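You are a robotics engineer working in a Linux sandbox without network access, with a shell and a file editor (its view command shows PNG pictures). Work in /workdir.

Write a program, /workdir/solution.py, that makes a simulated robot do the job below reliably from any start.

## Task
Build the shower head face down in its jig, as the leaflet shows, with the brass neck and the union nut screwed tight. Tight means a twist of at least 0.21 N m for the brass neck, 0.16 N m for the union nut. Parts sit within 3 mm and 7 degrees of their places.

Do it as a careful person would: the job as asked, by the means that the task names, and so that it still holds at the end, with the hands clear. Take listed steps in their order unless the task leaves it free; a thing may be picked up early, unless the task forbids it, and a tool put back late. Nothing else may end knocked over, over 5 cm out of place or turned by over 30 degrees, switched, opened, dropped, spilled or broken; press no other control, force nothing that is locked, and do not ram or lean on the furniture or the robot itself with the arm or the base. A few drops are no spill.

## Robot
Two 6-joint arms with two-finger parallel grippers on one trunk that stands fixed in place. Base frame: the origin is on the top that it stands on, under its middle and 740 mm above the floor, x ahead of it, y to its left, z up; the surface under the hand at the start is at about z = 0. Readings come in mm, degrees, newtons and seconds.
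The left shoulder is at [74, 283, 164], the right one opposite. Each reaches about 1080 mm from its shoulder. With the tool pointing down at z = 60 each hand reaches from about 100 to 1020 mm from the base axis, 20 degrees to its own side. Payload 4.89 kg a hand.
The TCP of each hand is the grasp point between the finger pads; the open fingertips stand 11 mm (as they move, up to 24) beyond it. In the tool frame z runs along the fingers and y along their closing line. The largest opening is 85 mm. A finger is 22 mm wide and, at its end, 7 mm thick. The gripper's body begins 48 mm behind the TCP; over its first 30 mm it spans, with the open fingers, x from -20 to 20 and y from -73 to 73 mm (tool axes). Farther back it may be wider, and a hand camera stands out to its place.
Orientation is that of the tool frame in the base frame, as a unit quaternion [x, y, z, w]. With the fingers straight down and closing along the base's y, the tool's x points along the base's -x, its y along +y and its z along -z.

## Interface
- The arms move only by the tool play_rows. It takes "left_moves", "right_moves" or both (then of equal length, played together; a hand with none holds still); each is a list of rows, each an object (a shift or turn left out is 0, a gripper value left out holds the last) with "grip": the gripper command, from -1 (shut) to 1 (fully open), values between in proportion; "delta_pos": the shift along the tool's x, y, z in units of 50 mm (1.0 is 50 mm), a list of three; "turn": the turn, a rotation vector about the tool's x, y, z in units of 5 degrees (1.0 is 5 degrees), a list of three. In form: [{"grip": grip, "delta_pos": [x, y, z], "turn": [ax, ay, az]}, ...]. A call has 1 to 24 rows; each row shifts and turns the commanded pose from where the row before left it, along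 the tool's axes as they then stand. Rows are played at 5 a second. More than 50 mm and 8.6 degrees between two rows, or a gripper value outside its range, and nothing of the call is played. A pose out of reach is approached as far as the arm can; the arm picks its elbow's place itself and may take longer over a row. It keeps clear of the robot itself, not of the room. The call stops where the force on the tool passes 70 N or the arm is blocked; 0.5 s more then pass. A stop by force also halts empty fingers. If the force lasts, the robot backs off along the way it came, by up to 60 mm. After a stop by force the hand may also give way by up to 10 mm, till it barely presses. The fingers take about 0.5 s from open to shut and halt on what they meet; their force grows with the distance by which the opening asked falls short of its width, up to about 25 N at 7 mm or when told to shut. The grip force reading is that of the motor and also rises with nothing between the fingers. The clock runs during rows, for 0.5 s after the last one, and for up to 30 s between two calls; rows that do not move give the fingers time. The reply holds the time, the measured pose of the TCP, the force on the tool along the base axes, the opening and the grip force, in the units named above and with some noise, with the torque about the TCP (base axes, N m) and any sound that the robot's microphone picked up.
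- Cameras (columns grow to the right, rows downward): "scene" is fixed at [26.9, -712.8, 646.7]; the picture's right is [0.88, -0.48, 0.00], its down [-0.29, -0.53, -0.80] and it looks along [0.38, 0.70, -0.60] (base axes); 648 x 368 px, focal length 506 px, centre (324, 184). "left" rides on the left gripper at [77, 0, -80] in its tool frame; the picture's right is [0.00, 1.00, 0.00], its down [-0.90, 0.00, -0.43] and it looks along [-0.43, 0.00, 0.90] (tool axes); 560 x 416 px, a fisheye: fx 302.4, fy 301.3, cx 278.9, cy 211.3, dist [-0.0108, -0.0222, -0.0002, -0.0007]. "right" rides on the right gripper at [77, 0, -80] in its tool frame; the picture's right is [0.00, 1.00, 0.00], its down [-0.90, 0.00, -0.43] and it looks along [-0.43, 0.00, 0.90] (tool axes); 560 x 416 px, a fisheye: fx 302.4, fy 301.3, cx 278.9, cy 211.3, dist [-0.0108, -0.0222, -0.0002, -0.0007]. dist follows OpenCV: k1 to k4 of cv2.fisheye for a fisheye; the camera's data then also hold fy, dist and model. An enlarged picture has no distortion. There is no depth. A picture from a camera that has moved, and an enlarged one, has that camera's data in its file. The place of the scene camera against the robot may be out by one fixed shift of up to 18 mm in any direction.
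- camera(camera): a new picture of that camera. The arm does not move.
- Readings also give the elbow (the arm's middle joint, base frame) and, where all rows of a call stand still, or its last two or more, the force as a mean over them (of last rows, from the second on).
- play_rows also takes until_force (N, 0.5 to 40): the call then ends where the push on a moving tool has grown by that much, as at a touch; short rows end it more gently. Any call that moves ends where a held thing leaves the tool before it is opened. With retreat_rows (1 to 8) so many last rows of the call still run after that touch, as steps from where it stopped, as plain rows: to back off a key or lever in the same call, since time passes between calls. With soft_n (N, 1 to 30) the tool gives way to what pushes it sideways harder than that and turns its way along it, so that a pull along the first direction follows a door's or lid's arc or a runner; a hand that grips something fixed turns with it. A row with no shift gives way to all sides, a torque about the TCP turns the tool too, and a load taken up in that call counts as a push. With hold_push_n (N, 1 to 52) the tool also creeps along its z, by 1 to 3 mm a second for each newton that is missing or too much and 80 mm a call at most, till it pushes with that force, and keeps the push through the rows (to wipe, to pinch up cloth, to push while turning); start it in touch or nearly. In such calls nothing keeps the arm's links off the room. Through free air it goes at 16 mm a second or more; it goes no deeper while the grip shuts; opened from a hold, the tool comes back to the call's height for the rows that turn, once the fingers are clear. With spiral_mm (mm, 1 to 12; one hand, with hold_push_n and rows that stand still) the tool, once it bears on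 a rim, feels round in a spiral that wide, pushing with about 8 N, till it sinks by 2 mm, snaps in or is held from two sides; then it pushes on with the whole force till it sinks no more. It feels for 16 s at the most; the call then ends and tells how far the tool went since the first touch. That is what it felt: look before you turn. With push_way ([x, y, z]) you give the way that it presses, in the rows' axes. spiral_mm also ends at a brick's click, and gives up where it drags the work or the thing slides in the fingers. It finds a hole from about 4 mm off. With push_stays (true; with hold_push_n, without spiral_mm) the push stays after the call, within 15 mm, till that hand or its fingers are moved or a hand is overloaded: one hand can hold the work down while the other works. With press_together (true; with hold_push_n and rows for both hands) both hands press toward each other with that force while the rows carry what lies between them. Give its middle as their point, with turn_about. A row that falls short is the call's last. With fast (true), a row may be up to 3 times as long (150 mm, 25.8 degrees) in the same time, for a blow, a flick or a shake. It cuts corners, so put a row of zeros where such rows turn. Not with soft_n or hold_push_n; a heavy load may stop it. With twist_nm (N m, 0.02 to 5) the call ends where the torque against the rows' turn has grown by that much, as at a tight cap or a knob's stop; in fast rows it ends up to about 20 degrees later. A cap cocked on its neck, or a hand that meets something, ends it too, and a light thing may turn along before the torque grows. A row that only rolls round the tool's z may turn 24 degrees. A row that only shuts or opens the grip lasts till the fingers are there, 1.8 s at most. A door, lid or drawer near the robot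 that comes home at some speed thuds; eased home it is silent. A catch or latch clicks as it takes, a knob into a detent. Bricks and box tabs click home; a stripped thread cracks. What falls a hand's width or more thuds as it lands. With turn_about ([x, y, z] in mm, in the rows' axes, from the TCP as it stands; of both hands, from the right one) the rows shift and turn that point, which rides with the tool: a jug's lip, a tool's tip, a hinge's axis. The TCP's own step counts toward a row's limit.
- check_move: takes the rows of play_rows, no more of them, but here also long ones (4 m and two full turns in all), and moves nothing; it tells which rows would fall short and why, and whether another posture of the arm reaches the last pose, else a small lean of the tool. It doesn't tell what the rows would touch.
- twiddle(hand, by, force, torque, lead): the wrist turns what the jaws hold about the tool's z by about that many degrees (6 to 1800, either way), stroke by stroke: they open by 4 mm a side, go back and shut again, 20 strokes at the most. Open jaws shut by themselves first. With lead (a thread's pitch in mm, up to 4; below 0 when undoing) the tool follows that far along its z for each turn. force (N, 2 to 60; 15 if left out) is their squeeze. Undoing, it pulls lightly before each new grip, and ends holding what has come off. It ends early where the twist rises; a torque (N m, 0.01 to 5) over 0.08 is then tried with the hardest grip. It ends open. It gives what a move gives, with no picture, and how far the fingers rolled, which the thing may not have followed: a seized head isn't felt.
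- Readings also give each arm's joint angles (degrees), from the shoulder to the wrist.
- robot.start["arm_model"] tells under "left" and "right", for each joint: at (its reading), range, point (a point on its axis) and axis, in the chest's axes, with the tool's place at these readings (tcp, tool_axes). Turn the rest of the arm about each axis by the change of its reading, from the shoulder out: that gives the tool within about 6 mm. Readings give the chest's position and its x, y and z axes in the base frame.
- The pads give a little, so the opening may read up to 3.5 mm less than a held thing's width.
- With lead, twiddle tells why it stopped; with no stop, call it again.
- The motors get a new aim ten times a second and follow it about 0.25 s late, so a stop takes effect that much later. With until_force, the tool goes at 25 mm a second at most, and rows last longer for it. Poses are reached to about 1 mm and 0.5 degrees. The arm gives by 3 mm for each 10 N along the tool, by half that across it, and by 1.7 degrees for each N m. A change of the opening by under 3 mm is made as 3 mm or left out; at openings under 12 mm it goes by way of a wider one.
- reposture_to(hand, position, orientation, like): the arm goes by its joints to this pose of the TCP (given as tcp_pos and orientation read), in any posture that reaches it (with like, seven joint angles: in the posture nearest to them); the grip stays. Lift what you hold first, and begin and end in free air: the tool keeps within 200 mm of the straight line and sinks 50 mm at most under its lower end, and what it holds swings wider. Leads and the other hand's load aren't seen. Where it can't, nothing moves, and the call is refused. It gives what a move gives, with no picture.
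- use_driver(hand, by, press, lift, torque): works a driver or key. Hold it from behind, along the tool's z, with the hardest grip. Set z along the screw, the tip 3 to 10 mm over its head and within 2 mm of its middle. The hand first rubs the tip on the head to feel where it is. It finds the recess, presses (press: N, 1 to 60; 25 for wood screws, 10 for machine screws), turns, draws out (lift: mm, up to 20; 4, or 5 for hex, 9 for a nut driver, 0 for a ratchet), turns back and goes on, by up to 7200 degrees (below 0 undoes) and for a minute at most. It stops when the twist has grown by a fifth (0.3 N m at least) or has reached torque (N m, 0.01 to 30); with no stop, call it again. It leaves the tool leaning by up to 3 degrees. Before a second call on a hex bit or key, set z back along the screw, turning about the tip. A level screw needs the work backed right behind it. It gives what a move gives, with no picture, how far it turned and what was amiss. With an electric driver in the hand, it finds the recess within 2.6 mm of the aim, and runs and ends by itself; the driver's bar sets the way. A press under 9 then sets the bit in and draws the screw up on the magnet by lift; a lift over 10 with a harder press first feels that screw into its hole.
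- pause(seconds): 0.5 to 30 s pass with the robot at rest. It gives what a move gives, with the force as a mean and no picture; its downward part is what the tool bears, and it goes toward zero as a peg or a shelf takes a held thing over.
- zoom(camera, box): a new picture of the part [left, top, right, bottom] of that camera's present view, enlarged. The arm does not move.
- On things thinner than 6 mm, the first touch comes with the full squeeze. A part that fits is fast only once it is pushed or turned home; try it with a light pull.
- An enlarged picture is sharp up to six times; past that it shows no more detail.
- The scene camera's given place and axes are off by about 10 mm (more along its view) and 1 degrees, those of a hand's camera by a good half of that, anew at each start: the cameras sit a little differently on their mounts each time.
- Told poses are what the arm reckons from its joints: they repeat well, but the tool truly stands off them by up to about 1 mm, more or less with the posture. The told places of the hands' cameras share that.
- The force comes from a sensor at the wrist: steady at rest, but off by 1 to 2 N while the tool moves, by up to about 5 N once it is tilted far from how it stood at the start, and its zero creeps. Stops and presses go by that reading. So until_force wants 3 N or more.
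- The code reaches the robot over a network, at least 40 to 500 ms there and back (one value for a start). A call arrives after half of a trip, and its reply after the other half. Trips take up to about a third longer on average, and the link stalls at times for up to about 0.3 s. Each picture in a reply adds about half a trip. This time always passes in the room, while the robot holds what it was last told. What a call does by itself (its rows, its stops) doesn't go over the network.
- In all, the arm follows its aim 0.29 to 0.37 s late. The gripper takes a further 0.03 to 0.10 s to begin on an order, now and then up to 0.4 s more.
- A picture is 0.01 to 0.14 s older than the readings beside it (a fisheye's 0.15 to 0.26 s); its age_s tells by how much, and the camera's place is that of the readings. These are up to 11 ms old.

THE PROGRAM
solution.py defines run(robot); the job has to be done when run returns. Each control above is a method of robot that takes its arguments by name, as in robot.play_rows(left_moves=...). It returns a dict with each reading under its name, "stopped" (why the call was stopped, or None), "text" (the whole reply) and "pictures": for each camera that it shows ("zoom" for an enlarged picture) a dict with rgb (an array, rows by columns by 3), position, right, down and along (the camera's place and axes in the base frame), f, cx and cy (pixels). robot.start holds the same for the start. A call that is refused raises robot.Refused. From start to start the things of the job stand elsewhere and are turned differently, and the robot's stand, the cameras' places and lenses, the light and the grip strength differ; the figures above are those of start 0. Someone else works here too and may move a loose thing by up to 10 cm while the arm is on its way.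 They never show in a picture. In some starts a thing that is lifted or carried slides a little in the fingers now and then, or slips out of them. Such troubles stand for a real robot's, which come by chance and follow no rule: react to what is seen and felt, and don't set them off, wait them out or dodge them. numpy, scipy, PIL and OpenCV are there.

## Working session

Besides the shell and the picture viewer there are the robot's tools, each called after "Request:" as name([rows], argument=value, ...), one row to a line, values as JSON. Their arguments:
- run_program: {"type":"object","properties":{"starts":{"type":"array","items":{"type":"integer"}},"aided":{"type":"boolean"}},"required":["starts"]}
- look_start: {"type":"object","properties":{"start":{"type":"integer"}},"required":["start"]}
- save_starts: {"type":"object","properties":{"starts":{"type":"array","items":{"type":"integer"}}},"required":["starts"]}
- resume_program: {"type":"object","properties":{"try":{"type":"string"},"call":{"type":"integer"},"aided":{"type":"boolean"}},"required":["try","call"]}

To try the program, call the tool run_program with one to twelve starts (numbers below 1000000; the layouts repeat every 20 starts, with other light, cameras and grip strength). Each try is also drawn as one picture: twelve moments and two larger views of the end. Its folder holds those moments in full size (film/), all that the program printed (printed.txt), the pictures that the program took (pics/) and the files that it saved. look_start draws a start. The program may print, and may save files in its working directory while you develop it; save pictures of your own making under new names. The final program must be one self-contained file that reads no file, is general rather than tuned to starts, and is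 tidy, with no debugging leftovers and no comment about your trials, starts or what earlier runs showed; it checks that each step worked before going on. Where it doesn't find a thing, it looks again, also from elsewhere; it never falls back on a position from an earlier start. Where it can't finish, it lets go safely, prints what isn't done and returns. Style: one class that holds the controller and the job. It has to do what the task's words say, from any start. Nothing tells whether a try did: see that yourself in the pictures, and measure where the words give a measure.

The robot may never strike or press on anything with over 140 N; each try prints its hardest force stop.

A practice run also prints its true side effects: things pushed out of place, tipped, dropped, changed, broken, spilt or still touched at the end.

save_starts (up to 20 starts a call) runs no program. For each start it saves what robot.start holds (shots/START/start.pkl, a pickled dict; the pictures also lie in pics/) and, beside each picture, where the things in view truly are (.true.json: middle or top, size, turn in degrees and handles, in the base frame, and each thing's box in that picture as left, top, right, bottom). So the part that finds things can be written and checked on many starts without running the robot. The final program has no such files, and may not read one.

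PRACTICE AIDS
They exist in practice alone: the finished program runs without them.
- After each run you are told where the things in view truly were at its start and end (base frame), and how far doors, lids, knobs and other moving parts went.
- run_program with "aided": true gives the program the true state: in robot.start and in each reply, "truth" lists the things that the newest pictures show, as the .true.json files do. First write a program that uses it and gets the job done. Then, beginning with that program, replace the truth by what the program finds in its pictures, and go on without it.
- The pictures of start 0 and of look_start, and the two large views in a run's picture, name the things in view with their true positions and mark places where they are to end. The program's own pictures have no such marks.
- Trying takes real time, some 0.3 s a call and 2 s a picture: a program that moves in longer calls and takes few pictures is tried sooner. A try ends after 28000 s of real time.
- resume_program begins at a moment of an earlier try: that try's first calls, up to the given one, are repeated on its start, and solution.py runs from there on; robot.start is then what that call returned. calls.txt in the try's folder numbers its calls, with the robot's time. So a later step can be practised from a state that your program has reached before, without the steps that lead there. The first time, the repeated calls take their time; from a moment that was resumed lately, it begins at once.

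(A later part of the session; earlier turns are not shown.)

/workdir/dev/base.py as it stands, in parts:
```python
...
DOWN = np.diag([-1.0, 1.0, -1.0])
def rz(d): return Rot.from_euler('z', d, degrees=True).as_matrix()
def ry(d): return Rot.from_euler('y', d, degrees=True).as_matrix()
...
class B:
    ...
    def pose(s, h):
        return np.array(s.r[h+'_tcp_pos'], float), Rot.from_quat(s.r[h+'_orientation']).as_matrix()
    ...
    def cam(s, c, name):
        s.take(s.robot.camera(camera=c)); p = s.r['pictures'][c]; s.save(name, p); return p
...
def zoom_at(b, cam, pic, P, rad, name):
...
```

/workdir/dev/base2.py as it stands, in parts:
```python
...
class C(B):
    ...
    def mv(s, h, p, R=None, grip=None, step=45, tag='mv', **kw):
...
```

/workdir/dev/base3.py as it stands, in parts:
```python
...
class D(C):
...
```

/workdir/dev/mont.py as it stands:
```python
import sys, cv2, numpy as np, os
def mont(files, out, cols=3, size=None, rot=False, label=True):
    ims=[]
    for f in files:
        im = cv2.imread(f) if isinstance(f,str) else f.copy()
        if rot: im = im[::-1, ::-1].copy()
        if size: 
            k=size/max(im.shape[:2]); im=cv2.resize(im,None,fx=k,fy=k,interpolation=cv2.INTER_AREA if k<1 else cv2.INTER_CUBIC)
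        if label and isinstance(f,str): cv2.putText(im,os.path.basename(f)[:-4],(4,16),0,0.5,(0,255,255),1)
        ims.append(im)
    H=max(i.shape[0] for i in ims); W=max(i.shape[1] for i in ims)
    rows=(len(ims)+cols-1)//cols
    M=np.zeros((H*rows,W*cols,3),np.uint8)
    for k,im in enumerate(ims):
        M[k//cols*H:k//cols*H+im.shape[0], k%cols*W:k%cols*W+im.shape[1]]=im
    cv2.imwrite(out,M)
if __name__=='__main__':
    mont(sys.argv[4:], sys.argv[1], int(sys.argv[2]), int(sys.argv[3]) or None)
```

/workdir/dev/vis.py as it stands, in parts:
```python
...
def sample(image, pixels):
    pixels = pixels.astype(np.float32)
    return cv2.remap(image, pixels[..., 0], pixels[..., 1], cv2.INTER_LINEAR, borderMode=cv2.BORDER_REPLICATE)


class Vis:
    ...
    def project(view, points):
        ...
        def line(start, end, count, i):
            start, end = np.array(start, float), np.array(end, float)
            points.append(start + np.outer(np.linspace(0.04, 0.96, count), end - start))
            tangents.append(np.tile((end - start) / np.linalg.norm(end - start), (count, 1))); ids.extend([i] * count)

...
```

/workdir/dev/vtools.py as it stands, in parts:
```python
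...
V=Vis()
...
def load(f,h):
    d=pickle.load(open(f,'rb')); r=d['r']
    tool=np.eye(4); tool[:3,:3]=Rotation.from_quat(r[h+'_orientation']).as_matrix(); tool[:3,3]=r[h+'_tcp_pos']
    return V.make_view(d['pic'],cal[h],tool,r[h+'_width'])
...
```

```bash
cd /workdir && grep -v '^mv\|   err' runs/016_start0/printed.txt | cut -c1-165 | sed -n 1,75p; python3 dev/mont.py tmp/m.png 6 320 runs/016_start0/0*.png
```

```text
   look 1 limiter [ 310.13 -238.94    0.28] [-0.01  0.14  0.  ] q 0.79
grip0      t248.6 p[ 310.1 -239.9   34.4] rot[-0.2 -0.1 -0.1] F[-0.3, -0.1, -0.3] M[0.01, -0.05, 0.0] w13.6 g24.1 j6 10.3  
   look 2 limiter [ 311.06 -240.4    25.48] [-0.04  0.23  0.  ] q 0.74
      held [  0.39  -0.56 -34.63   0.19   0.35   0.12]
   TRUTH flow limiter [311.0, -240.0, 34.0] yaw 122.0 tilt 0 [25.0, 42.0] []
   look 3 limiter [330.22  -1.18  77.03] [ 0.02 -0.08  0.  ] q 0.75
      held [  0.32  -0.94 -34.48   0.24   0.26   0.11]
   look 4 jig [329.37  -1.09   0.31] [-0.04 -0.06  0.22] q 0.75
   look 5 neck [329.23  -1.03  42.62] [-0.1   0.08  0.22] q 0.74
touch      t260.8 p[328.8  -0.4  90.3] rot[-0.2 -0.3 -0.1] F[-0.4, 0.1, 0.0] M[0.0, -0.06, 0.0] w13.6 g24.6 j6 42.1  8 (right hand): the force on the tool changed by
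      part at [329.32  -1.48  55.83   0.02  -0.08   0.  ]
push15     t262.5 p[328.9  -0.3  90.2] rot[-0.2 -0.3 -0.1] F[-3.5, -3.1, 15.3] M[-0.05, 0.01, -0.01] w13.6 g24.9 j6 42.1  
      part at [329.42  -1.38  55.73   0.02  -0.08   0.  ]
   look 6 limiter [329.34  -1.12  55.88] [-0.14  0.18  0.  ] q 0.56
      held [  0.23  -0.68 -34.32   0.09   0.53   0.12]
   TRUTH flow limiter [330.0, 0.0, 64.0] yaw 122.0 tilt 0 [56.0, 73.0] []
grip30     t264.2 p[328.9  -0.3  90.2] rot[-0.2 -0.3 -0.1] F[-0.2, 0.2, -0.5] M[-0.02, -0.02, 0.0] w29.6 g0.0 j6 42.1  
   look 7 limiter [329.14  -1.2   56.5 ] [-0.12  0.45  0.  ] q 0.59
   TRUTH flow limiter [330.0, 0.0, 64.0] yaw 122.0 tilt 0 [56.0, 73.0] []
   look 8 ball [468.93  -3.79  -0.69] [-0.02  0.15  0.  ] q 0.59
grip0      t271.3 p[469.3  -3.2  40.2] rot[ 0.   0.2 -0.1] F[-0.8, -0.2, -0.5] M[0.0, -0.09, -0.02] w20.1 g25.1 j6 32.3  
   look 9 ball [468.86  -4.31  24.61] [-0.18  0.02  0.  ] q 0.52
      held [  0.02  -0.91 -40.69  -0.18  -0.21   0.11]
   TRUTH swivel ball [469.0, -3.0, 42.0] yaw 51.0 tilt 0 [25.0, 58.0] []
   look 10 ball [325.57  -1.05  84.67] [ 0.37 -0.22 -0.12] q 0.19
      held [ -4.38  -1.43 -41.25   0.14  -0.56   0.12]
   look 11 jig [329.89  -1.23   0.27] [-0.01 -0.09  0.2 ] q 0.84
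   look 12 limiter [329.16  -1.12  60.14] [-0.04 -0.08  0.2 ] q 0.47
touch      t283.7 p[334.3   0.6 100.1] rot[-0.2  0.6 -0.1] F[0.1, -0.3, -0.7] M[0.05, 0.02, -0.01] w0.0 g18.5 j6 41.4  
      part at [329.51  -0.99  58.9   -0.09   0.01   0.  ]
push5      t285.4 p[334.4   0.5  96.3] rot[-0.2  0.6 -0.1] F[-0.7, -0.7, 5.5] M[-0.02, 0.02, -0.01] w0.0 g15.1 j6 41.4  
      part at [329.61  -1.09  55.1   -0.09   0.01   0.  ]
   look 13 ball [329.93  -0.79  54.18] [-0.52 -0.63  0.  ] q 0.23
      held [ -4.05  -1.13 -42.17  -0.29  -1.21   0.11]
   TRUTH swivel ball [436.0, -18.0, 12.0] yaw -83.0 tilt 95 [-4.0, 28.0] []
grip37     t287.1 p[334.3   0.4  96.3] rot[-0.2  0.6 -0.1] F[-0.1, 0.0, -0.5] M[-0.01, -0.01, -0.01] w36.7 g0.0 j6 41.4  
   look 14 ball [327.35  -0.09  51.74] [-1.01 -0.47  0.  ] q 0.10
   TRUTH swivel ball [436.0, -18.0, 12.0] yaw -83.0 tilt 95 [-4.0, 28.0] []
   look 15 nut [149.64  11.95  -0.8 ] [ -0.01   0.01 -90.  ] q 0.79
grip0      t300.3 p[149.   12.   26.1] rot[  0.1  -0.  -90.1] F[-0.3, -0.2, 0.5] M[0.06, 0.01, 0.0] w37.7 g24.5 j6 -31.1  
   look 16 nut [149.83  12.07  24.95] [  0.55  -0.51 -90.  ] q 0.77
      held [  0.03   0.86 -26.65   0.51   0.02   0.08]
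   TRUTH union nut [149.0, 13.0, 38.0] yaw 142.0 tilt 1 [25.0, 51.0] []
   look 17 nut [330.55  -1.49 110.27] [ 0.21 -0.16 -0.03] q 0.72
      held [  0.3    0.07 -26.13   0.56  -0.27   0.08]
   look 18 jig [330.43   0.3    0.16] [0.03 0.06 0.1 ] q 0.92
   look 19 ball [328.36   0.93  65.45] [0.04 0.12 0.1 ] q 0.13
touch      t317.2 p[330.3   0.1  87.8] rot[-0.6  0.3 -0.1] F[0.1, 0.0, 0.8] M[0.17, 0.01, 0.01] w37.7 g24.8 j6 41.2  21 (left hand): the force on the tool changed by
      part at [330.45  -0.09  61.67  -0.02   0.07  -0.03]
push5      t318.8 p[330.4   0.1  87.8] rot[-0.6  0.3 -0.1] F[-0.9, 0.5, 6.1] M[0.2, 0.04, 0.02] w37.7 g24.7 j6 41.2  
      part at [330.55  -0.09  61.67  -0.02   0.07  -0.03]
   look 20 nut [330.12  -0.13  61.36] [ 0.04  0.04 -0.03] q 0.81
      held [ -0.12   0.04 -26.44   0.62  -0.3    0.08]
   TRUTH union nut [330.0, 0.0, 74.0] yaw -127.0 tilt 0 [62.0, 87.0] []
twiddle    t338.9 p[330.8  -0.1  87.5] rot[  -0.9   -0.4 -179.9] F[-0.4, -0.6, 0.1] M[0.09, -0.06, 0.0] w56.8 g0.1 j6 -138.5  ['fingers rolled: 360.0', 'strokes: 3']
   look 21 nut [330.58  -0.74  59.62] [ 0.11  0.1  -0.  ] q 0.83
   TRUTH union nut [330.0, 0.0, 73.0] yaw -127.0 tilt 0 [60.0, 85.0] []
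   TRUTH swivel ball [436.0, -18.0, 12.0] yaw -83.0 tilt 95 [-4.0, 28.0] []
twiddle    t367.9 p[330.4  -0.6  86.4] rot[  -1.3    0.2 -179.8] F[0.2, -0.4, 0.6] M[0.06, 0.04, 0.0] w56.8 g0.0 j6 -138.4  ['fingers rolled: 360.0', 'strokes: 3']
   look 22 nut [330.91  -0.91  58.55] [ 0.11  0.06 -0.  ] q 0.89
   TRUTH union nut [330.0, -1.0, 71.0] yaw -126.0 tilt 0 [59.0, 84.0] []
   TRUTH swivel ball [436.0, -18.0, 12.0] yaw -83.0 tilt 95 [-4.0, 28.0] []
twiddle    t404.6 p[330.1   0.3  84.9] rot[  -0.1    0.4 -118.7] F[0.0, -0.2, 0.5] M[0.03, -0.01, 0.01] w57.1 g0.0 j6 -77.0 he wrist rose to the torque asked for ['f
   look 23 nut [330.66  -0.47  56.9 ] [ 0.25 -0.06 -0.  ] q 0.82
   TRUTH union nut [330.0, 0.0, 70.0] yaw -127.0 tilt 0 [57.0, 82.0] []
   TRUTH swivel ball [436.0, -18.0, 12.0] yaw -83.0 tilt 95 [-4.0, 28.0] []
twiddle    t416.9 p[330.    0.3  85. ] rot[  -0.1    0.1 -123.9] F[-0.2, -0.3, 0.3] M[0.05, -0.03, 0.0] w56.1 g0.0 j6 -82.4 he wrist rose to the torque asked for ['f
   look 24 nut [330.8   -0.5   57.05] [ 0.28 -0.08 -0.  ] q 0.86
   TRUTH union nut [330.0, 0.0, 70.0] yaw -130.0 tilt 0 [57.0, 82.0] []
   TRUTH swivel ball [436.0, -18.0, 12.0] yaw -83.0 tilt 95 [-4.0, 28.0] []
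twiddle    t429.5 p[330.    0.3  85.3] rot[  -0.     0.1 -130.7] F[-0.4, -0.1, 0.4] M[0.02, -0.06, 0.0] w56.4 g0.1 j6 -89.0 he wrist rose to the torque asked for ['f
   look 25 nut [330.55  -0.39  56.74] [ 0.26 -0.06 -0.  ] q 0.85
   TRUTH union nut [330.0, 0.0, 70.0] yaw -129.0 tilt 0 [57.0, 82.0] []
   TRUTH swivel ball [436.0, -18.0, 12.0] yaw -83.0 tilt 95 [-4.0, 28.0] []
twiddle    t441.9 p[329.9   0.4  85.7] rot[  -0.     0.2 -145.3] F[-0.5, -0.3, 0.2] M[0.04, -0.06, 0.0] w56.8 g0.0 j6 -103.6 he wrist rose to the torque asked for ['
```

View /workdir/tmp/m.png

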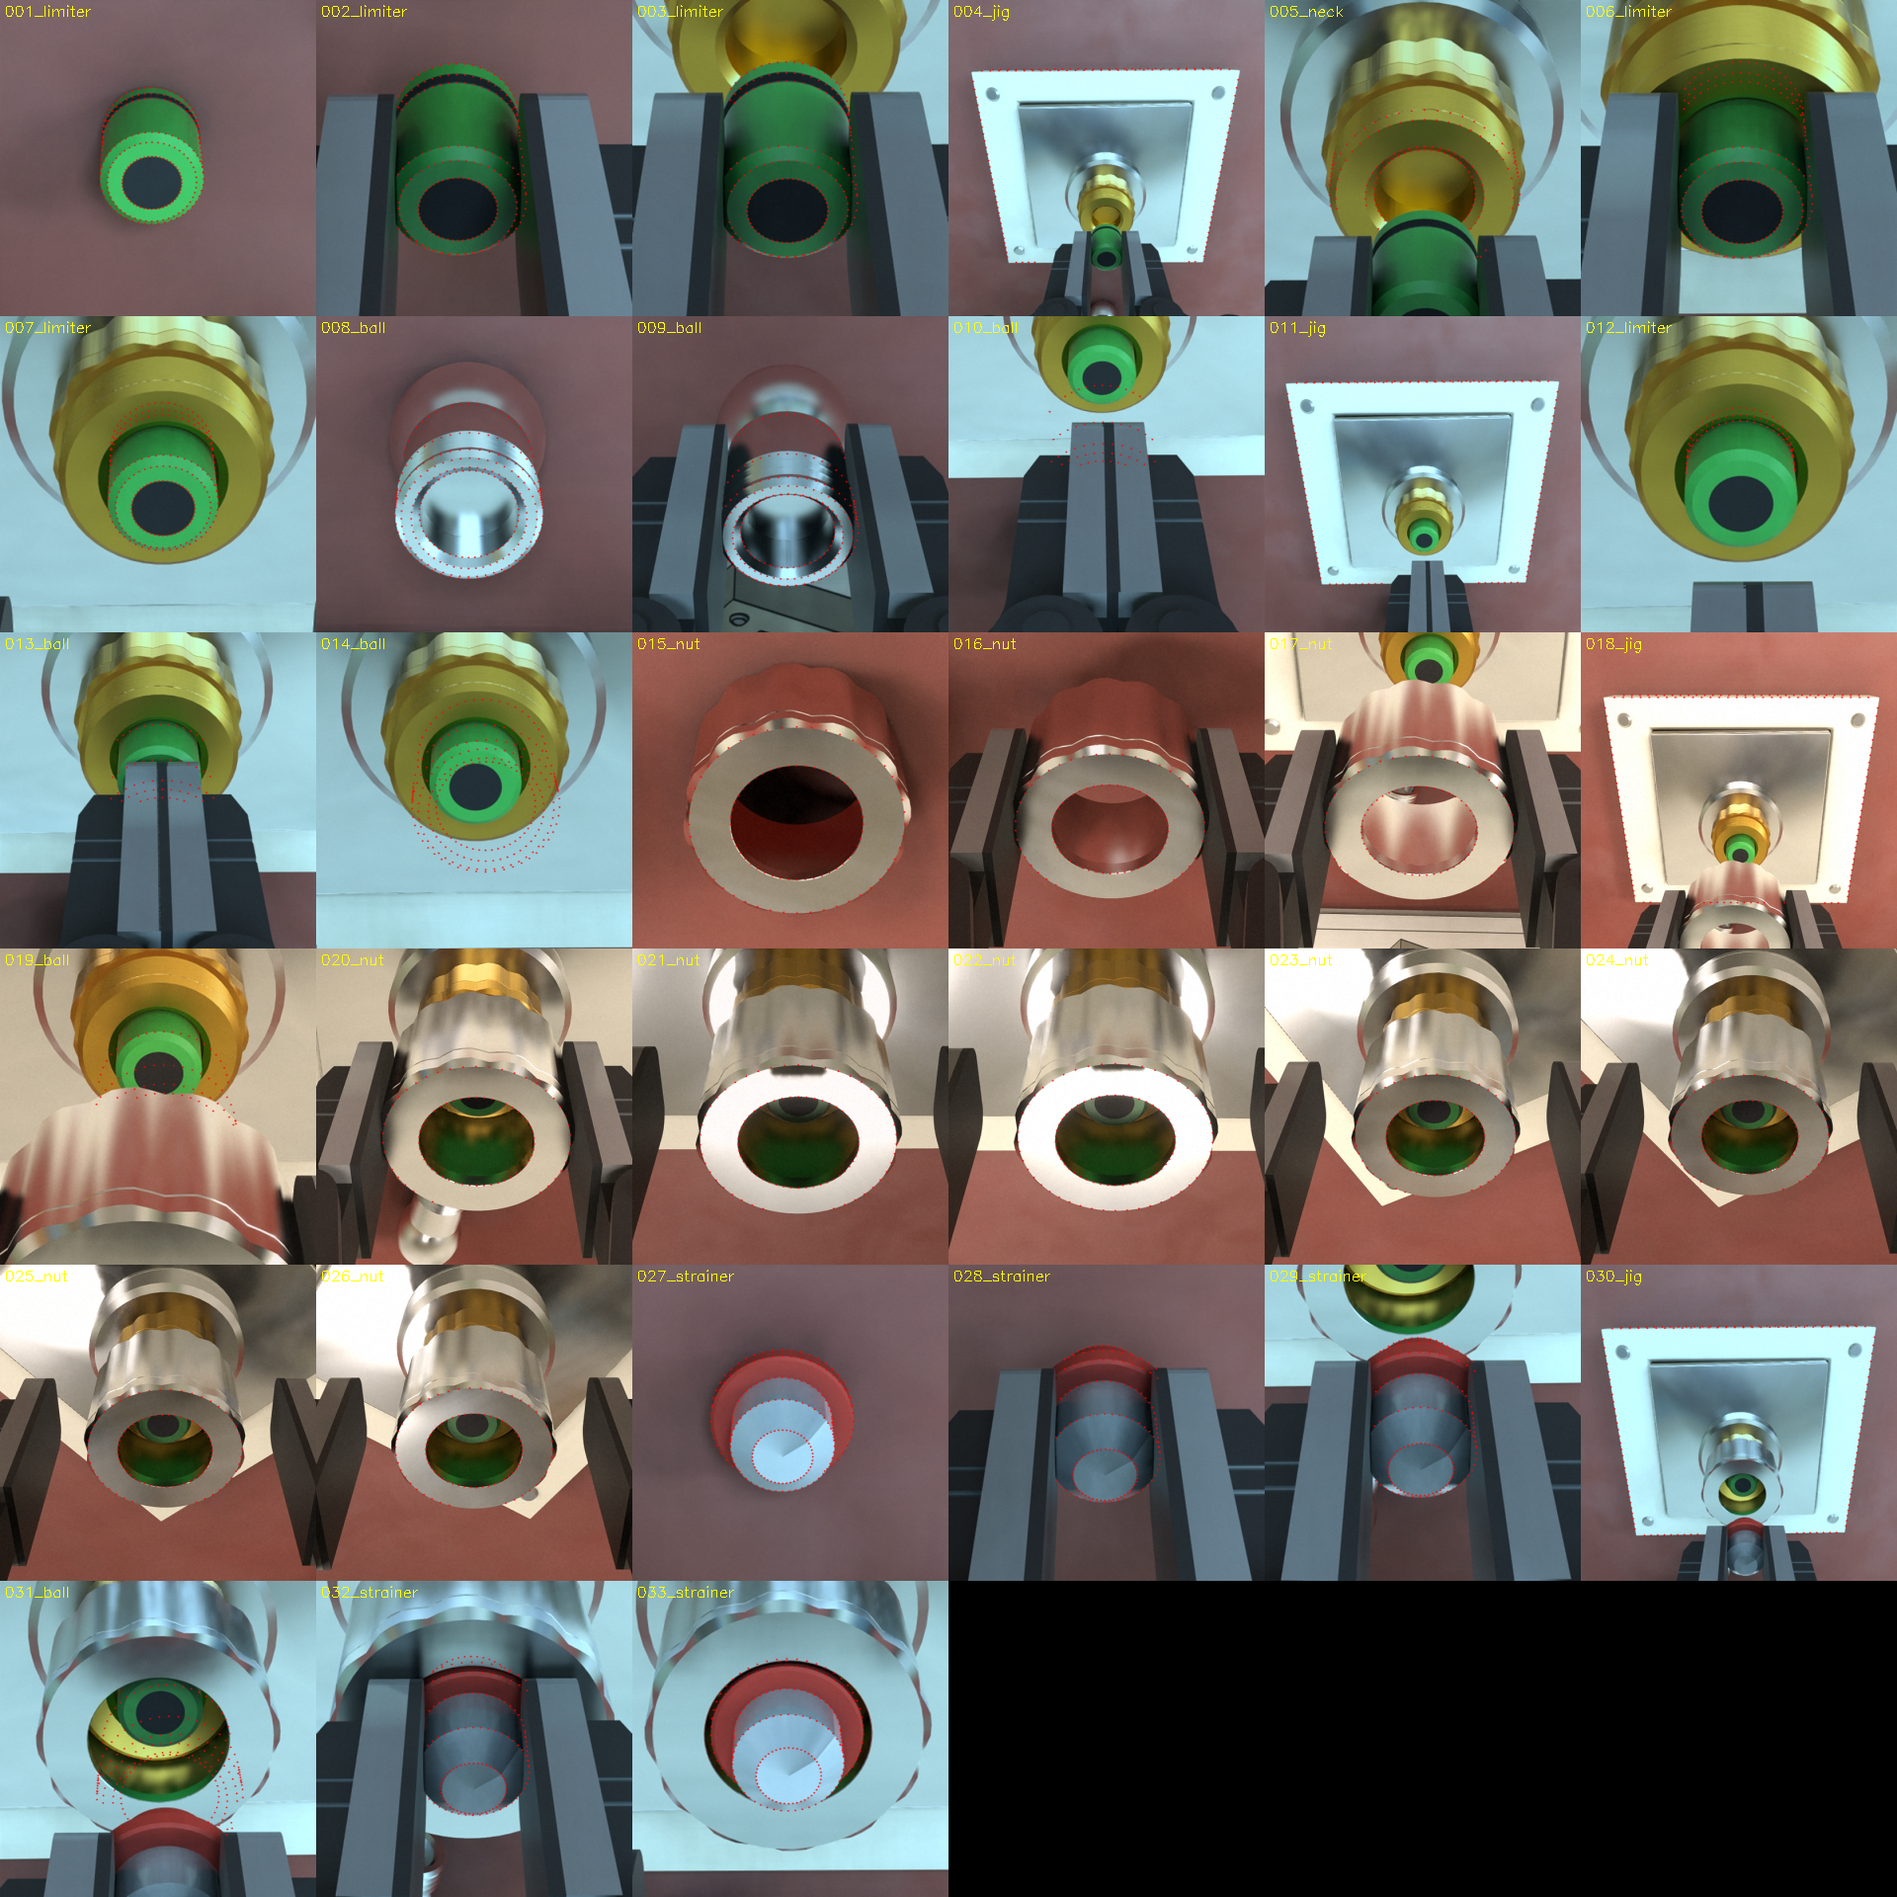

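```bash
cd /workdir
grep -n 'mv ' runs/016_start0/printed.txt | sed -n 17,24p | cut -c1-200; cat > dev/e9.py <<'E'
def run(robot):
    b = D(robot)
    b.mv('right', [450, -300, 300], DOWN); b.mv('left', [400, 300, 300], DOWN)
    b.mv('right',[380,-40,200],DOWN,grip=-.5)
    b.mv('left',[380,330,260],DOWN)
    R=rz(-90)@ry(-55)@DOWN
    b.mv('left',[370,260,200],R)
    p=b.cam('left','a'); zoom_at(b,'left',p,[360,-40,290],170,'b')
    b.mv('right',[380,-40,200],rz(90)@DOWN)
    p=b.cam('left','c'); zoom_at(b,'left',p,[360,-40,290],170,'d')
    b.mv('right',[380,-40,200],rz(90)@DOWN,grip=1)
    p=b.cam('left','e'); zoom_at(b,'left',p,[360,-40,290],170,'f')
    b.mv('right',[480,-300,200],DOWN)
    b.mv('left',[300,260,230],rz(-140)@ry(-55)@DOWN)
    p=b.cam('left','g');zoom_at(b,'left',p,[0,0,150],220,'h')
E
cat dev/vis.py dev/base.py dev/base2.py dev/base3.py dev/e9.py > solution.py
```

```text
46:mv         t273.5 p[468.8  -3.5 138.8] rot[ 0.   0.2 -0.1] F[-0.3, 0.2, -1.6] M[-0.02, -0.05, -0.02] w20.1 g25.0 j6 32.3  
47:mv         t274.7 p[367.1  -0.2 138.6] rot[ 0.  -0.1 -0.1] F[-0.3, -0.1, -0.4] M[0.03, -0.03, -0.03] w0.0 g18.2 j6 39.0  4 (right hand): the held thing left the tool; the commanded pose is now the 
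48:mv         t275.6 p[330.2   0.2 125.9] rot[ 0.2  0.3 -0.2] F[0.0, -0.1, -1.0] M[0.02, 0.0, -0.02] w0.0 g18.4 j6 41.7  
67:mv         t288.2 p[333.8  -0.  139.4] rot[-0.2  0.6 -0.1] F[-0.3, 0.1, -1.1] M[0.01, -0.02, -0.03] w36.7 g0.1 j6 41.4  
70:mv         t289.6 p[333.9   0.  199.8] rot[-0.1  0.6 -0.1] F[-0.1, 0.3, -1.0] M[-0.04, -0.02, -0.03] w36.7 g0.0 j6 41.4  
71:mv         t291.8 p[ 399.9 -320.   199.4] rot[ 0.3 -0.2 -0.1] F[-0.3, 0.7, -0.5] M[-0.1, -0.03, -0.04] w36.7 g0.1 j6 -6.0  
72:mv         t292.9 p[399.1 320.  149.9] rot[0.  0.3 0.2] F[0.3, -0.6, 0.7] M[0.09, 0.05, 0.02] w64.3 g0.1 j6 -5.6  
73:mv         t296.1 p[148.1  12.4 149. ] rot[  0.3  -0.1 -90.2] F[-0.2, -0.3, 0.3] M[0.04, -0.03, 0.01] w61.2 g0.1 j6 -31.0  
```

Request:
run_program(starts=[0], aided=true)

```text
start 0: the program ran to its end; ended at 20 s after 17 calls; force stops 0; side effects: none; picture: runs/017_start0/film.png
truly, at the start (base frame, mm): spray plate middle [184.0, 130.0, 19.0], turned 105.0 degrees; nozzle mat middle [396.0, -161.0, 7.0], turned 99.0 degrees; chrome cover middle [460.0, 299.0, 11.0], turned 74.0 degrees; flow limiter middle [311.0, -238.0, 9.0], turned 122.0 degrees; swivel ball middle [469.0, -3.0, 17.0], turned 51.0 degrees; inlet strainer middle [281.0, -194.0, 10.0], turned -147.0 degrees; brass neck middle [344.0, -298.0, 12.0], turned 4.0 degrees; union nut middle [149.0, 12.0, 13.0], turned 142.0 degrees; shower head leaflet middle [607.0, -26.0, 133.0], turned -91.0 degrees
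truly, at the end (base frame, mm): spray plate middle [184.0, 130.0, 19.0], turned 105.0 degrees; nozzle mat middle [396.0, -161.0, 7.0], turned 99.0 degrees; chrome cover middle [460.0, 299.0, 11.0], turned 74.0 degrees; flow limiter middle [311.0, -238.0, 9.0], turned 122.0 degrees; swivel ball middle [469.0, -3.0, 17.0], turned 51.0 degrees; inlet strainer middle [281.0, -194.0, 10.0], turned -147.0 degrees; brass neck middle [344.0, -298.0, 12.0], turned 4.0 degrees; union nut middle [149.0, 12.0, 13.0], turned 142.0 degrees; shower head leaflet middle [607.0, -26.0, 133.0], turned -91.0 degrees
mv         t1.4 p[ 450.  -300.3  299.8] rot[ 0.3 -0.1  0. ] F[0.1, 0.4, 0.1] M[-0.05, 0.03, -0.02] w85.3 g0.0 j6 -2.3  
mv         t3.5 p[399.2 300.5 299.4] rot[ 0.1 -0.1 -0.1] F[0.9, 0.0, 0.4] M[0.01, 0.14, 0.01] w85.3 g0.0 j6 -2.5  
mv         t5.5 p[380.  -39.6 199.6] rot[-0.3  0.   0. ] F[-0.1, 0.1, -0.1] M[-0.01, -0.01, 0.0] w20.7 g0.1 j6 34.4  
mv         t6.6 p[380.1 329.1 260.2] rot[ 0.   0.  -0.1] F[-0.1, -0.4, 0.2] M[0.06, -0.03, 0.02] w85.3 g0.0 j6 -8.0  
mv         t9.8 p[369.9 259.2 200.5] rot[-42.8 -43.  -82.4] F[0.5, -1.9, -0.6] M[0.06, 0.04, -0.1] w85.3 g0.0 j6 -137.9  
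mv         t13.1 p[380.4 -40.  199.4] rot[ 0.   0.1 90.1] F[-0.1, 0.0, 0.1] M[0.0, -0.02, -0.01] w20.7 g0.1 j6 -55.9  
mv         t14.5 p[380.4 -40.  199.3] rot[ 0.   0.1 90. ] F[-0.1, -0.2, 0.0] M[0.03, -0.03, -0.02] w85.3 g0.0 j6 -55.8  
mv         t17.9 p[ 479.7 -300.6  198.9] rot[ 0.1 -0.1 -0.1] F[-0.1, 0.5, -0.2] M[-0.06, 0.0, -0.02] w85.3 g0.1 j6 -1.9  
mv         t19.9 p[300.4 259.6 230.3] rot[ -66.2  -24.1 -126.3] F[-1.1, -1.8, -1.4] M[-0.01, 0.05, -0.12] w85.3 g0.0 j6 -165.2
```

```bash
cd /workdir && cat > dev/t9.py <<'E'
from vtools import *
def plane(v,o,a,b,ra,rb,k=2.2):
    A,B=np.meshgrid(np.arange(*ra,1/k),np.arange(rb[1],rb[0],-1/k))
    im=sample(v['rgb'],V.project(v,np.array(o)+A[...,None]*a+B[...,None]*b))
    im=np.uint8(255*(im/255)**.6)[...,::-1].copy()
    for x in range(ra[0],ra[1],20):
        cv2.line(im,(int((x-ra[0])*k),0),(int((x-ra[0])*k),im.shape[0]),(0,255,255) if x==0 else (0,140,140),1); cv2.putText(im,str(x),(int((x-ra[0])*k),12),0,.35,(0,0,255))
    for y in range(rb[0],rb[1],20):
        cv2.line(im,(0,int((rb[1]-y)*k)),(im.shape[1],int((rb[1]-y)*k)),(0,255,255) if y==0 else (0,140,140),1); cv2.putText(im,str(y),(0,int((rb[1]-y)*k)),0,.35,(0,0,255))
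    return im
ims=[plane(load(f'runs/017_start0/{f}.pkl','left'),(380,-40,200),[1,0,0],[0,0,1],(-140,100),(-40,300)) for f in 'bdf']
ims.append(cv2.imread('runs/017_start0/h.png'))
mont(ims,'tmp/m.png',4)
E
python3 dev/t9.py
```

```text
(no output)
```

View /workdir/tmp/m.png

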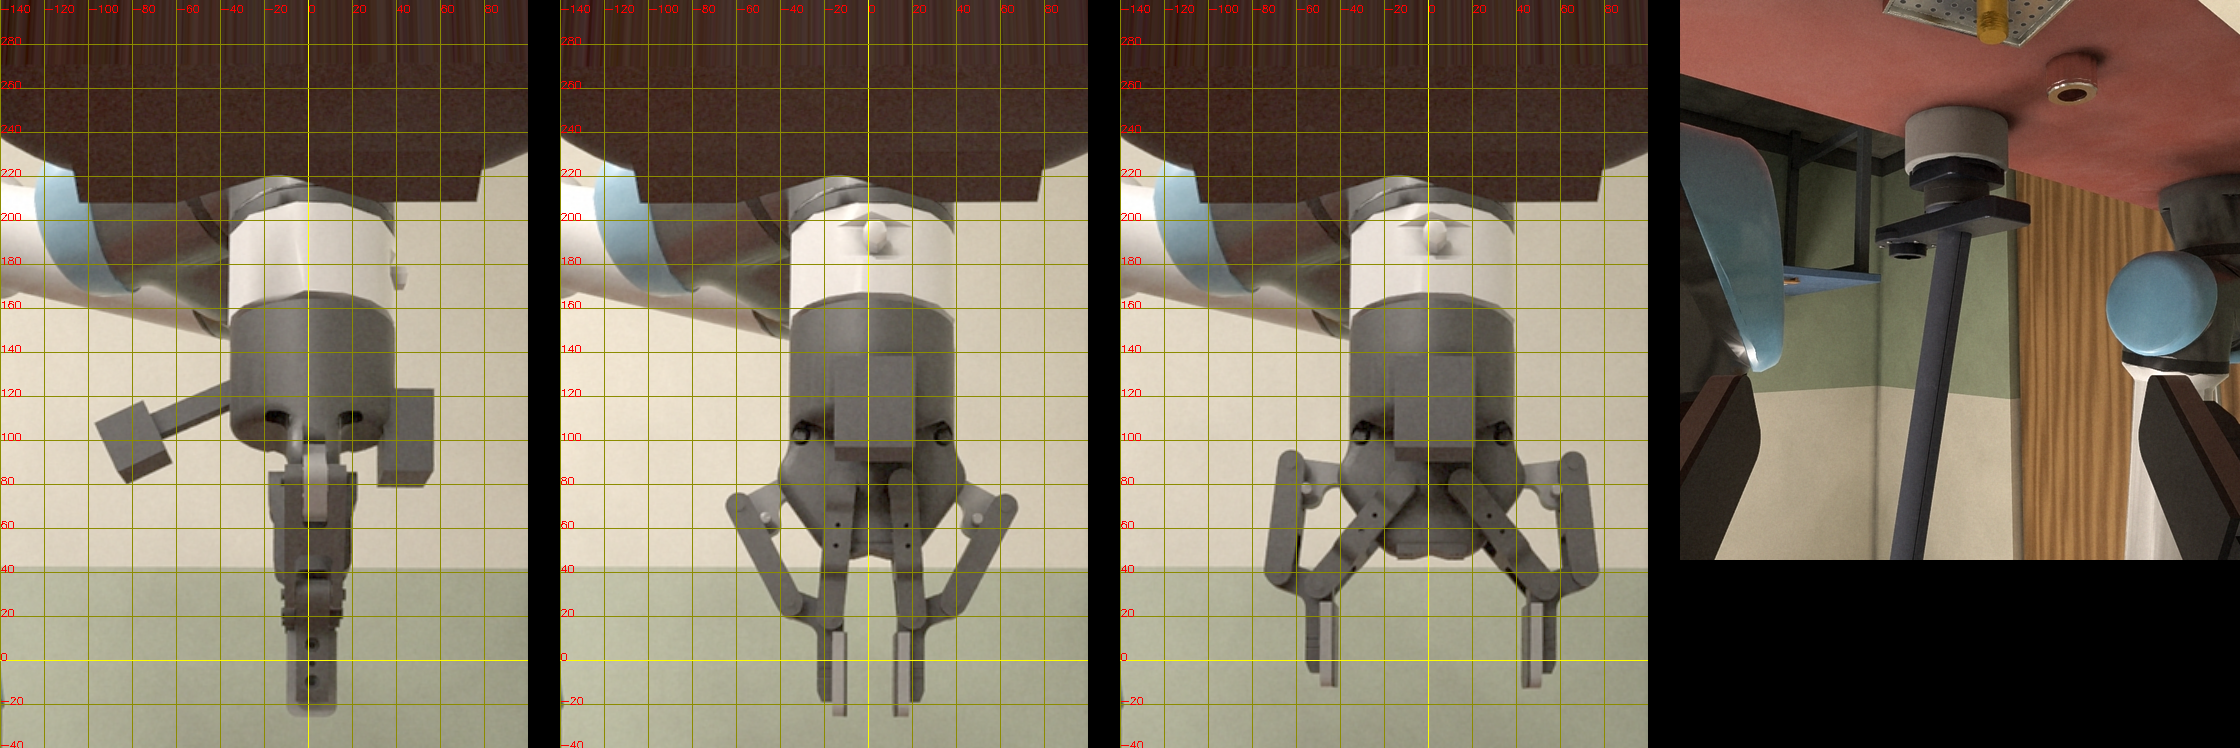

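```bash
cd /workdir
cat > dev/e9.py <<'E'
def run(robot):
    b = C(robot); b.show=lambda *a:None
    for h in ('left','right'):
        b.mv(h, list(b.cmd[h][0][:2])+[340])
    for h,s in (('left',1),('right',-1)): b.mv(h,[380,400*s,340],DOWN)
    for h,s in (('left',1),('right',-1)):
        for i,(x,y,pitch) in enumerate([(420,340,12),(400,60,12),(260,150,20),(380,400,35)]):
            b.mv(h,[x,y*s,340],ry(pitch)@DOWN)
            if np.linalg.norm(b.pose(h)[0]-[x,y*s,340])>3: print('short',h,i)
            b.cam(h,f'{h}{i}')
    json.dump(b.truth,open('truth.json','w'))
E
cat dev/vis.py dev/base.py dev/base2.py dev/base3.py dev/e9.py > solution.py
```

```text
(no output)
```

Request:
run_program(starts=[1,2,3,4,5,7,9,12,14,17], aided=true)

```text
start 1: the program ran to its end; ended at 28 s after 20 calls; force stops 0; side effects: none; picture: runs/018_start1/film.png
truly, at the start (base frame, mm): spray plate middle [159.0, 78.0, 19.0], turned 152.0 degrees; nozzle mat middle [305.0, -172.0, 7.0], turned 114.0 degrees; chrome cover middle [467.0, 376.0, 11.0], turned 7.0 degrees; flow limiter middle [237.0, -19.0, 9.0], turned -48.0 degrees; swivel ball middle [415.0, 130.0, 17.0], turned -176.0 degrees; inlet strainer middle [442.0, -164.0, 10.0], turned 55.0 degrees; brass neck middle [300.0, -291.0, 12.0], turned 89.0 degrees; union nut middle [426.0, -85.0, 13.0], turned -130.0 degrees; shower head leaflet middle [599.0, -62.0, 133.0], turned -95.0 degrees
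truly, at the end (base frame, mm): spray plate middle [159.0, 78.0, 19.0], turned 152.0 degrees; nozzle mat middle [305.0, -172.0, 7.0], turned 114.0 degrees; chrome cover middle [467.0, 376.0, 11.0], turned 7.0 degrees; flow limiter middle [237.0, -19.0, 9.0], turned -48.0 degrees; swivel ball middle [415.0, 130.0, 17.0], turned -176.0 degrees; inlet strainer middle [442.0, -164.0, 10.0], turned 55.0 degrees; brass neck middle [300.0, -291.0, 12.0], turned 89.0 degrees; union nut middle [426.0, -85.0, 13.0], turned -130.0 degrees

start 2: the program ran to its end; ended at 22 s after 20 calls; force stops 0; side effects: none; picture: runs/018_start2/film.png
truly, at the start (base frame, mm): spray plate middle [49.0, 179.0, 19.0], turned -120.0 degrees; nozzle mat middle [313.0, 117.0, 7.0], turned 1.0 degrees; chrome cover middle [287.0, 425.0, 11.0], turned 66.0 degrees; flow limiter middle [141.0, -232.0, 9.0], turned -62.0 degrees; swivel ball middle [74.0, 47.0, 17.0], turned 17.0 degrees; inlet strainer middle [191.0, -262.0, 10.0], turned 102.0 degrees; brass neck middle [294.0, -88.0, 12.0], turned 179.0 degrees; union nut middle [268.0, -256.0, 13.0], turned -12.0 degrees; shower head leaflet middle [478.0, 4.0, 133.0], turned -88.0 degrees
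truly, at the end (base frame, mm): spray plate middle [49.0, 179.0, 19.0], turned -120.0 degrees; nozzle mat middle [313.0, 117.0, 7.0], turned 1.0 degrees; chrome cover middle [287.0, 425.0, 11.0], turned 66.0 degrees; flow limiter middle [141.0, -232.0, 9.0], turned -62.0 degrees; swivel ball middle [74.0, 47.0, 17.0], turned 17.0 degrees; inlet strainer middle [191.0, -262.0, 10.0], turned 102.0 degrees; brass neck middle [294.0, -88.0, 12.0], turned 179.0 degrees; union nut middle [268.0, -256.0, 13.0], turned -12.0 degrees

start 3: the program ran to its end; ended at 26 s after 20 calls; force stops 0; side effects: none; picture: runs/018_start3/film.png
truly, at the start (base frame, mm): spray plate middle [407.0, 164.0, 19.0], turned -6.0 degrees; nozzle mat middle [423.0, -158.0, 7.0], turned -113.0 degrees; chrome cover middle [179.0, 123.0, 11.0], turned 16.0 degrees; flow limiter middle [232.0, -181.0, 9.0], turned 87.0 degrees; swivel ball middle [279.0, 111.0, 17.0], turned -159.0 degrees; inlet strainer middle [457.0, -264.0, 10.0], turned 77.0 degrees; brass neck middle [339.0, -318.0, 12.0], turned 153.0 degrees; union nut middle [317.0, -134.0, 13.0], turned 25.0 degrees; shower head leaflet middle [658.0, 11.0, 133.0], turned -90.0 degrees
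truly, at the end (base frame, mm): spray plate middle [407.0, 164.0, 19.0], turned -6.0 degrees; nozzle mat middle [423.0, -158.0, 7.0], turned -113.0 degrees; chrome cover middle [179.0, 123.0, 11.0], turned 16.0 degrees; flow limiter middle [232.0, -181.0, 9.0], turned 87.0 degrees; swivel ball middle [279.0, 111.0, 17.0], turned -159.0 degrees; inlet strainer middle [457.0, -264.0, 10.0], turned 77.0 degrees; brass neck middle [339.0, -318.0, 12.0], turned 153.0 degrees; union nut middle [317.0, -134.0, 13.0], turned 25.0 degrees

start 4: the program ran to its end; ended at 25 s after 20 calls; force stops 0; side effects: none; picture: runs/018_start4/film.png
truly, at the start (base frame, mm): spray plate middle [131.0, 202.0, 19.0], turned 146.0 degrees; nozzle mat middle [458.0, -55.0, 7.0], turned 75.0 degrees; chrome cover middle [407.0, 303.0, 11.0], turned 131.0 degrees; flow limiter middle [492.0, -220.0, 9.0], turned -95.0 degrees; swivel ball middle [221.0, 375.0, 17.0], turned 81.0 degrees; inlet strainer middle [353.0, -255.0, 10.0], turned -110.0 degrees; brass neck middle [348.0, -348.0, 12.0], turned -30.0 degrees; shower head leaflet middle [654.0, -80.0, 133.0], turned -88.0 degrees
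truly, at the end (base frame, mm): spray plate middle [131.0, 202.0, 19.0], turned 146.0 degrees; nozzle mat middle [458.0, -55.0, 7.0], turned 75.0 degrees; chrome cover middle [407.0, 303.0, 11.0], turned 131.0 degrees; flow limiter middle [492.0, -220.0, 9.0], turned -95.0 degrees; swivel ball middle [221.0, 375.0, 17.0], turned 81.0 degrees; inlet strainer middle [353.0, -255.0, 10.0], turned -110.0 degrees; brass neck middle [348.0, -348.0, 12.0], turned -30.0 degrees; union nut middle [103.0, -251.0, 13.0], turned 120.0 degrees

start 5: the program ran to its end; ended at 22 s after 20 calls; force stops 0; side effects: none; picture: runs/018_start5/film.png
truly, at the start (base frame, mm): spray plate middle [154.0, 137.0, 19.0], turned 99.0 degrees; nozzle mat middle [268.0, -244.0, 7.0], turned 64.0 degrees; chrome cover middle [215.0, 382.0, 11.0], turned 69.0 degrees; flow limiter middle [463.0, -110.0, 9.0], turned -138.0 degrees; swivel ball middle [255.0, -142.0, 17.0], turned 37.0 degrees; inlet strainer middle [390.0, -129.0, 10.0], turned -41.0 degrees; brass neck middle [386.0, 102.0, 12.0], turned -77.0 degrees; union nut middle [267.0, -377.0, 13.0], turned 124.0 degrees; shower head leaflet middle [603.0, -34.0, 133.0], turned -86.0 degrees
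truly, at the end (base frame, mm): spray plate middle [154.0, 137.0, 19.0], turned 99.0 degrees; nozzle mat middle [268.0, -244.0, 7.0], turned 64.0 degrees; chrome cover middle [215.0, 382.0, 11.0], turned 69.0 degrees; flow limiter middle [463.0, -110.0, 9.0], turned -138.0 degrees; swivel ball middle [255.0, -142.0, 17.0], turned 37.0 degrees; inlet strainer middle [390.0, -129.0, 10.0], turned -41.0 degrees; brass neck middle [386.0, 102.0, 12.0], turned -77.0 degrees; union nut middle [267.0, -377.0, 13.0], turned 124.0 degrees

start 7: the program ran to its end; ended at 30 s after 20 calls; force stops 0; side effects: none; picture: runs/018_start7/film.png
truly, at the start (base frame, mm): spray plate middle [454.0, 138.0, 19.0], turned -137.0 degrees; nozzle mat middle [199.0, -160.0, 7.0], turned -79.0 degrees; chrome cover middle [236.0, 144.0, 11.0], turned -16.0 degrees; flow limiter middle [455.0, -49.0, 9.0], turned 145.0 degrees; swivel ball middle [169.0, -70.0, 17.0], turned 32.0 degrees; inlet strainer middle [511.0, -29.0, 10.0], turned 106.0 degrees; brass neck middle [326.0, -261.0, 12.0], turned -128.0 degrees; union nut middle [514.0, -263.0, 13.0], turned 24.0 degrees; shower head leaflet middle [662.0, -80.0, 133.0], turned -89.0 degrees
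truly, at the end (base frame, mm): spray plate middle [454.0, 138.0, 19.0], turned -137.0 degrees; nozzle mat middle [199.0, -160.0, 7.0], turned -79.0 degrees; chrome cover middle [236.0, 144.0, 11.0], turned -16.0 degrees; flow limiter middle [455.0, -49.0, 9.0], turned 145.0 degrees; swivel ball middle [169.0, -70.0, 17.0], turned 32.0 degrees; inlet strainer middle [511.0, -29.0, 10.0], turned 106.0 degrees; brass neck middle [326.0, -261.0, 12.0], turned -128.0 degrees; union nut middle [514.0, -263.0, 13.0], turned 24.0 degrees

start 9: the program ran to its end; ended at 28 s after 20 calls; force stops 0; side effects: none; picture: runs/018_start9/film.png
truly, at the start (base frame, mm): spray plate middle [276.0, 144.0, 19.0], turned -50.0 degrees; nozzle mat middle [476.0, -225.0, 7.0], turned -27.0 degrees; chrome cover middle [460.0, 267.0, 11.0], turned 94.0 degrees; swivel ball middle [158.0, 229.0, 17.0], turned 124.0 degrees; inlet strainer middle [504.0, -340.0, 10.0], turned -73.0 degrees; brass neck middle [361.0, -227.0, 12.0], turned 84.0 degrees; union nut middle [82.0, -97.0, 13.0], turned 96.0 degrees; shower head leaflet middle [656.0, -25.0, 133.0], turned -89.0 degrees
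truly, at the end (base frame, mm): spray plate middle [276.0, 144.0, 19.0], turned -50.0 degrees; nozzle mat middle [476.0, -225.0, 7.0], turned -27.0 degrees; chrome cover middle [460.0, 267.0, 11.0], turned 94.0 degrees; flow limiter middle [143.0, -14.0, 9.0], turned 97.0 degrees; swivel ball middle [158.0, 229.0, 17.0], turned 124.0 degrees; inlet strainer middle [504.0, -340.0, 10.0], turned -73.0 degrees; brass neck middle [361.0, -227.0, 12.0], turned 84.0 degrees; union nut middle [82.0, -97.0, 13.0], turned 96.0 degrees

start 12: the program ran to its end; ended at 24 s after 20 calls; force stops 0; side effects: none; picture: runs/018_start12/film.png
truly, at the start (base frame, mm): spray plate middle [140.0, -50.0, 19.0], turned -37.0 degrees; nozzle mat middle [164.0, -294.0, 7.0], turned -68.0 degrees; chrome cover middle [360.0, 218.0, 11.0], turned -66.0 degrees; flow limiter middle [402.0, 61.0, 9.0], turned 72.0 degrees; swivel ball middle [454.0, 59.0, 17.0], turned 74.0 degrees; inlet strainer middle [317.0, -331.0, 10.0], turned 165.0 degrees; brass neck middle [256.0, -240.0, 12.0], turned -95.0 degrees; union nut middle [519.0, -108.0, 13.0], turned -55.0 degrees; shower head leaflet middle [668.0, -182.0, 133.0], turned -92.0 degrees
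truly, at the end (base frame, mm): spray plate middle [140.0, -50.0, 19.0], turned -37.0 degrees; nozzle mat middle [164.0, -294.0, 7.0], turned -68.0 degrees; chrome cover middle [360.0, 218.0, 11.0], turned -66.0 degrees; flow limiter middle [402.0, 61.0, 9.0], turned 72.0 degrees; swivel ball middle [454.0, 59.0, 17.0], turned 74.0 degrees; inlet strainer middle [317.0, -331.0, 10.0], turned 165.0 degrees; brass neck middle [256.0, -240.0, 12.0], turned -95.0 degrees; union nut middle [519.0, -108.0, 13.0], turned -55.0 degrees; shower head leaflet middle [668.0, -182.0, 133.0], turned -92.0 degrees

start 14: the program ran to its end; ended at 20 s after 20 calls; force stops 0; side effects: none; picture: runs/018_start14/film.png
truly, at the start (base frame, mm): spray plate middle [140.0, 32.0, 19.0], turned -83.0 degrees; nozzle mat middle [305.0, -178.0, 7.0], turned 86.0 degrees; chrome cover middle [396.0, 214.0, 11.0], turned -79.0 degrees; flow limiter middle [450.0, -13.0, 9.0], turned -129.0 degrees; swivel ball middle [453.0, 101.0, 17.0], turned -174.0 degrees; inlet strainer middle [285.0, -335.0, 10.0], turned -87.0 degrees; brass neck middle [175.0, -177.0, 12.0], turned -38.0 degrees; union nut middle [380.0, -324.0, 13.0], turned 137.0 degrees; shower head leaflet middle [667.0, -19.0, 133.0], turned -90.0 degrees
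truly, at the end (base frame, mm): spray plate middle [140.0, 32.0, 19.0], turned -83.0 degrees; nozzle mat middle [305.0, -178.0, 7.0], turned 86.0 degrees; chrome cover middle [396.0, 214.0, 11.0], turned -79.0 degrees; flow limiter middle [450.0, -13.0, 9.0], turned -129.0 degrees; swivel ball middle [453.0, 101.0, 17.0], turned -174.0 degrees; inlet strainer middle [285.0, -335.0, 10.0], turned -87.0 degrees; brass neck middle [175.0, -177.0, 12.0], turned -38.0 degrees; union nut middle [380.0, -324.0, 13.0], turned 137.0 degrees

start 17: the program ran to its end; ended at 25 s after 20 calls; force stops 0; side effects: none; picture: runs/018_start17/film.png
truly, at the start (base frame, mm): spray plate middle [359.0, 155.0, 19.0], turned -38.0 degrees; nozzle mat middle [448.0, -250.0, 7.0], turned 65.0 degrees; chrome cover middle [347.0, 357.0, 11.0], turned 11.0 degrees; flow limiter middle [496.0, 77.0, 9.0], turned 114.0 degrees; swivel ball middle [218.0, -53.0, 17.0], turned 123.0 degrees; inlet strainer middle [322.0, -215.0, 10.0], turned 117.0 degrees; brass neck middle [478.0, -92.0, 12.0], turned -20.0 degrees; union nut middle [403.0, -375.0, 13.0], turned -4.0 degrees; shower head leaflet middle [640.0, -103.0, 133.0], turned -95.0 degrees
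truly, at the end (base frame, mm): spray plate middle [359.0, 155.0, 19.0], turned -38.0 degrees; nozzle mat middle [448.0, -250.0, 7.0], turned 65.0 degrees; chrome cover middle [347.0, 357.0, 11.0], turned 11.0 degrees; flow limiter middle [496.0, 77.0, 9.0], turned 114.0 degrees; swivel ball middle [218.0, -53.0, 17.0], turned 123.0 degrees; inlet strainer middle [322.0, -215.0, 10.0], turned 117.0 degrees; brass neck middle [478.0, -92.0, 12.0], turned -20.0 degrees; union nut middle [403.0, -375.0, 13.0], turned -4.0 degrees
```

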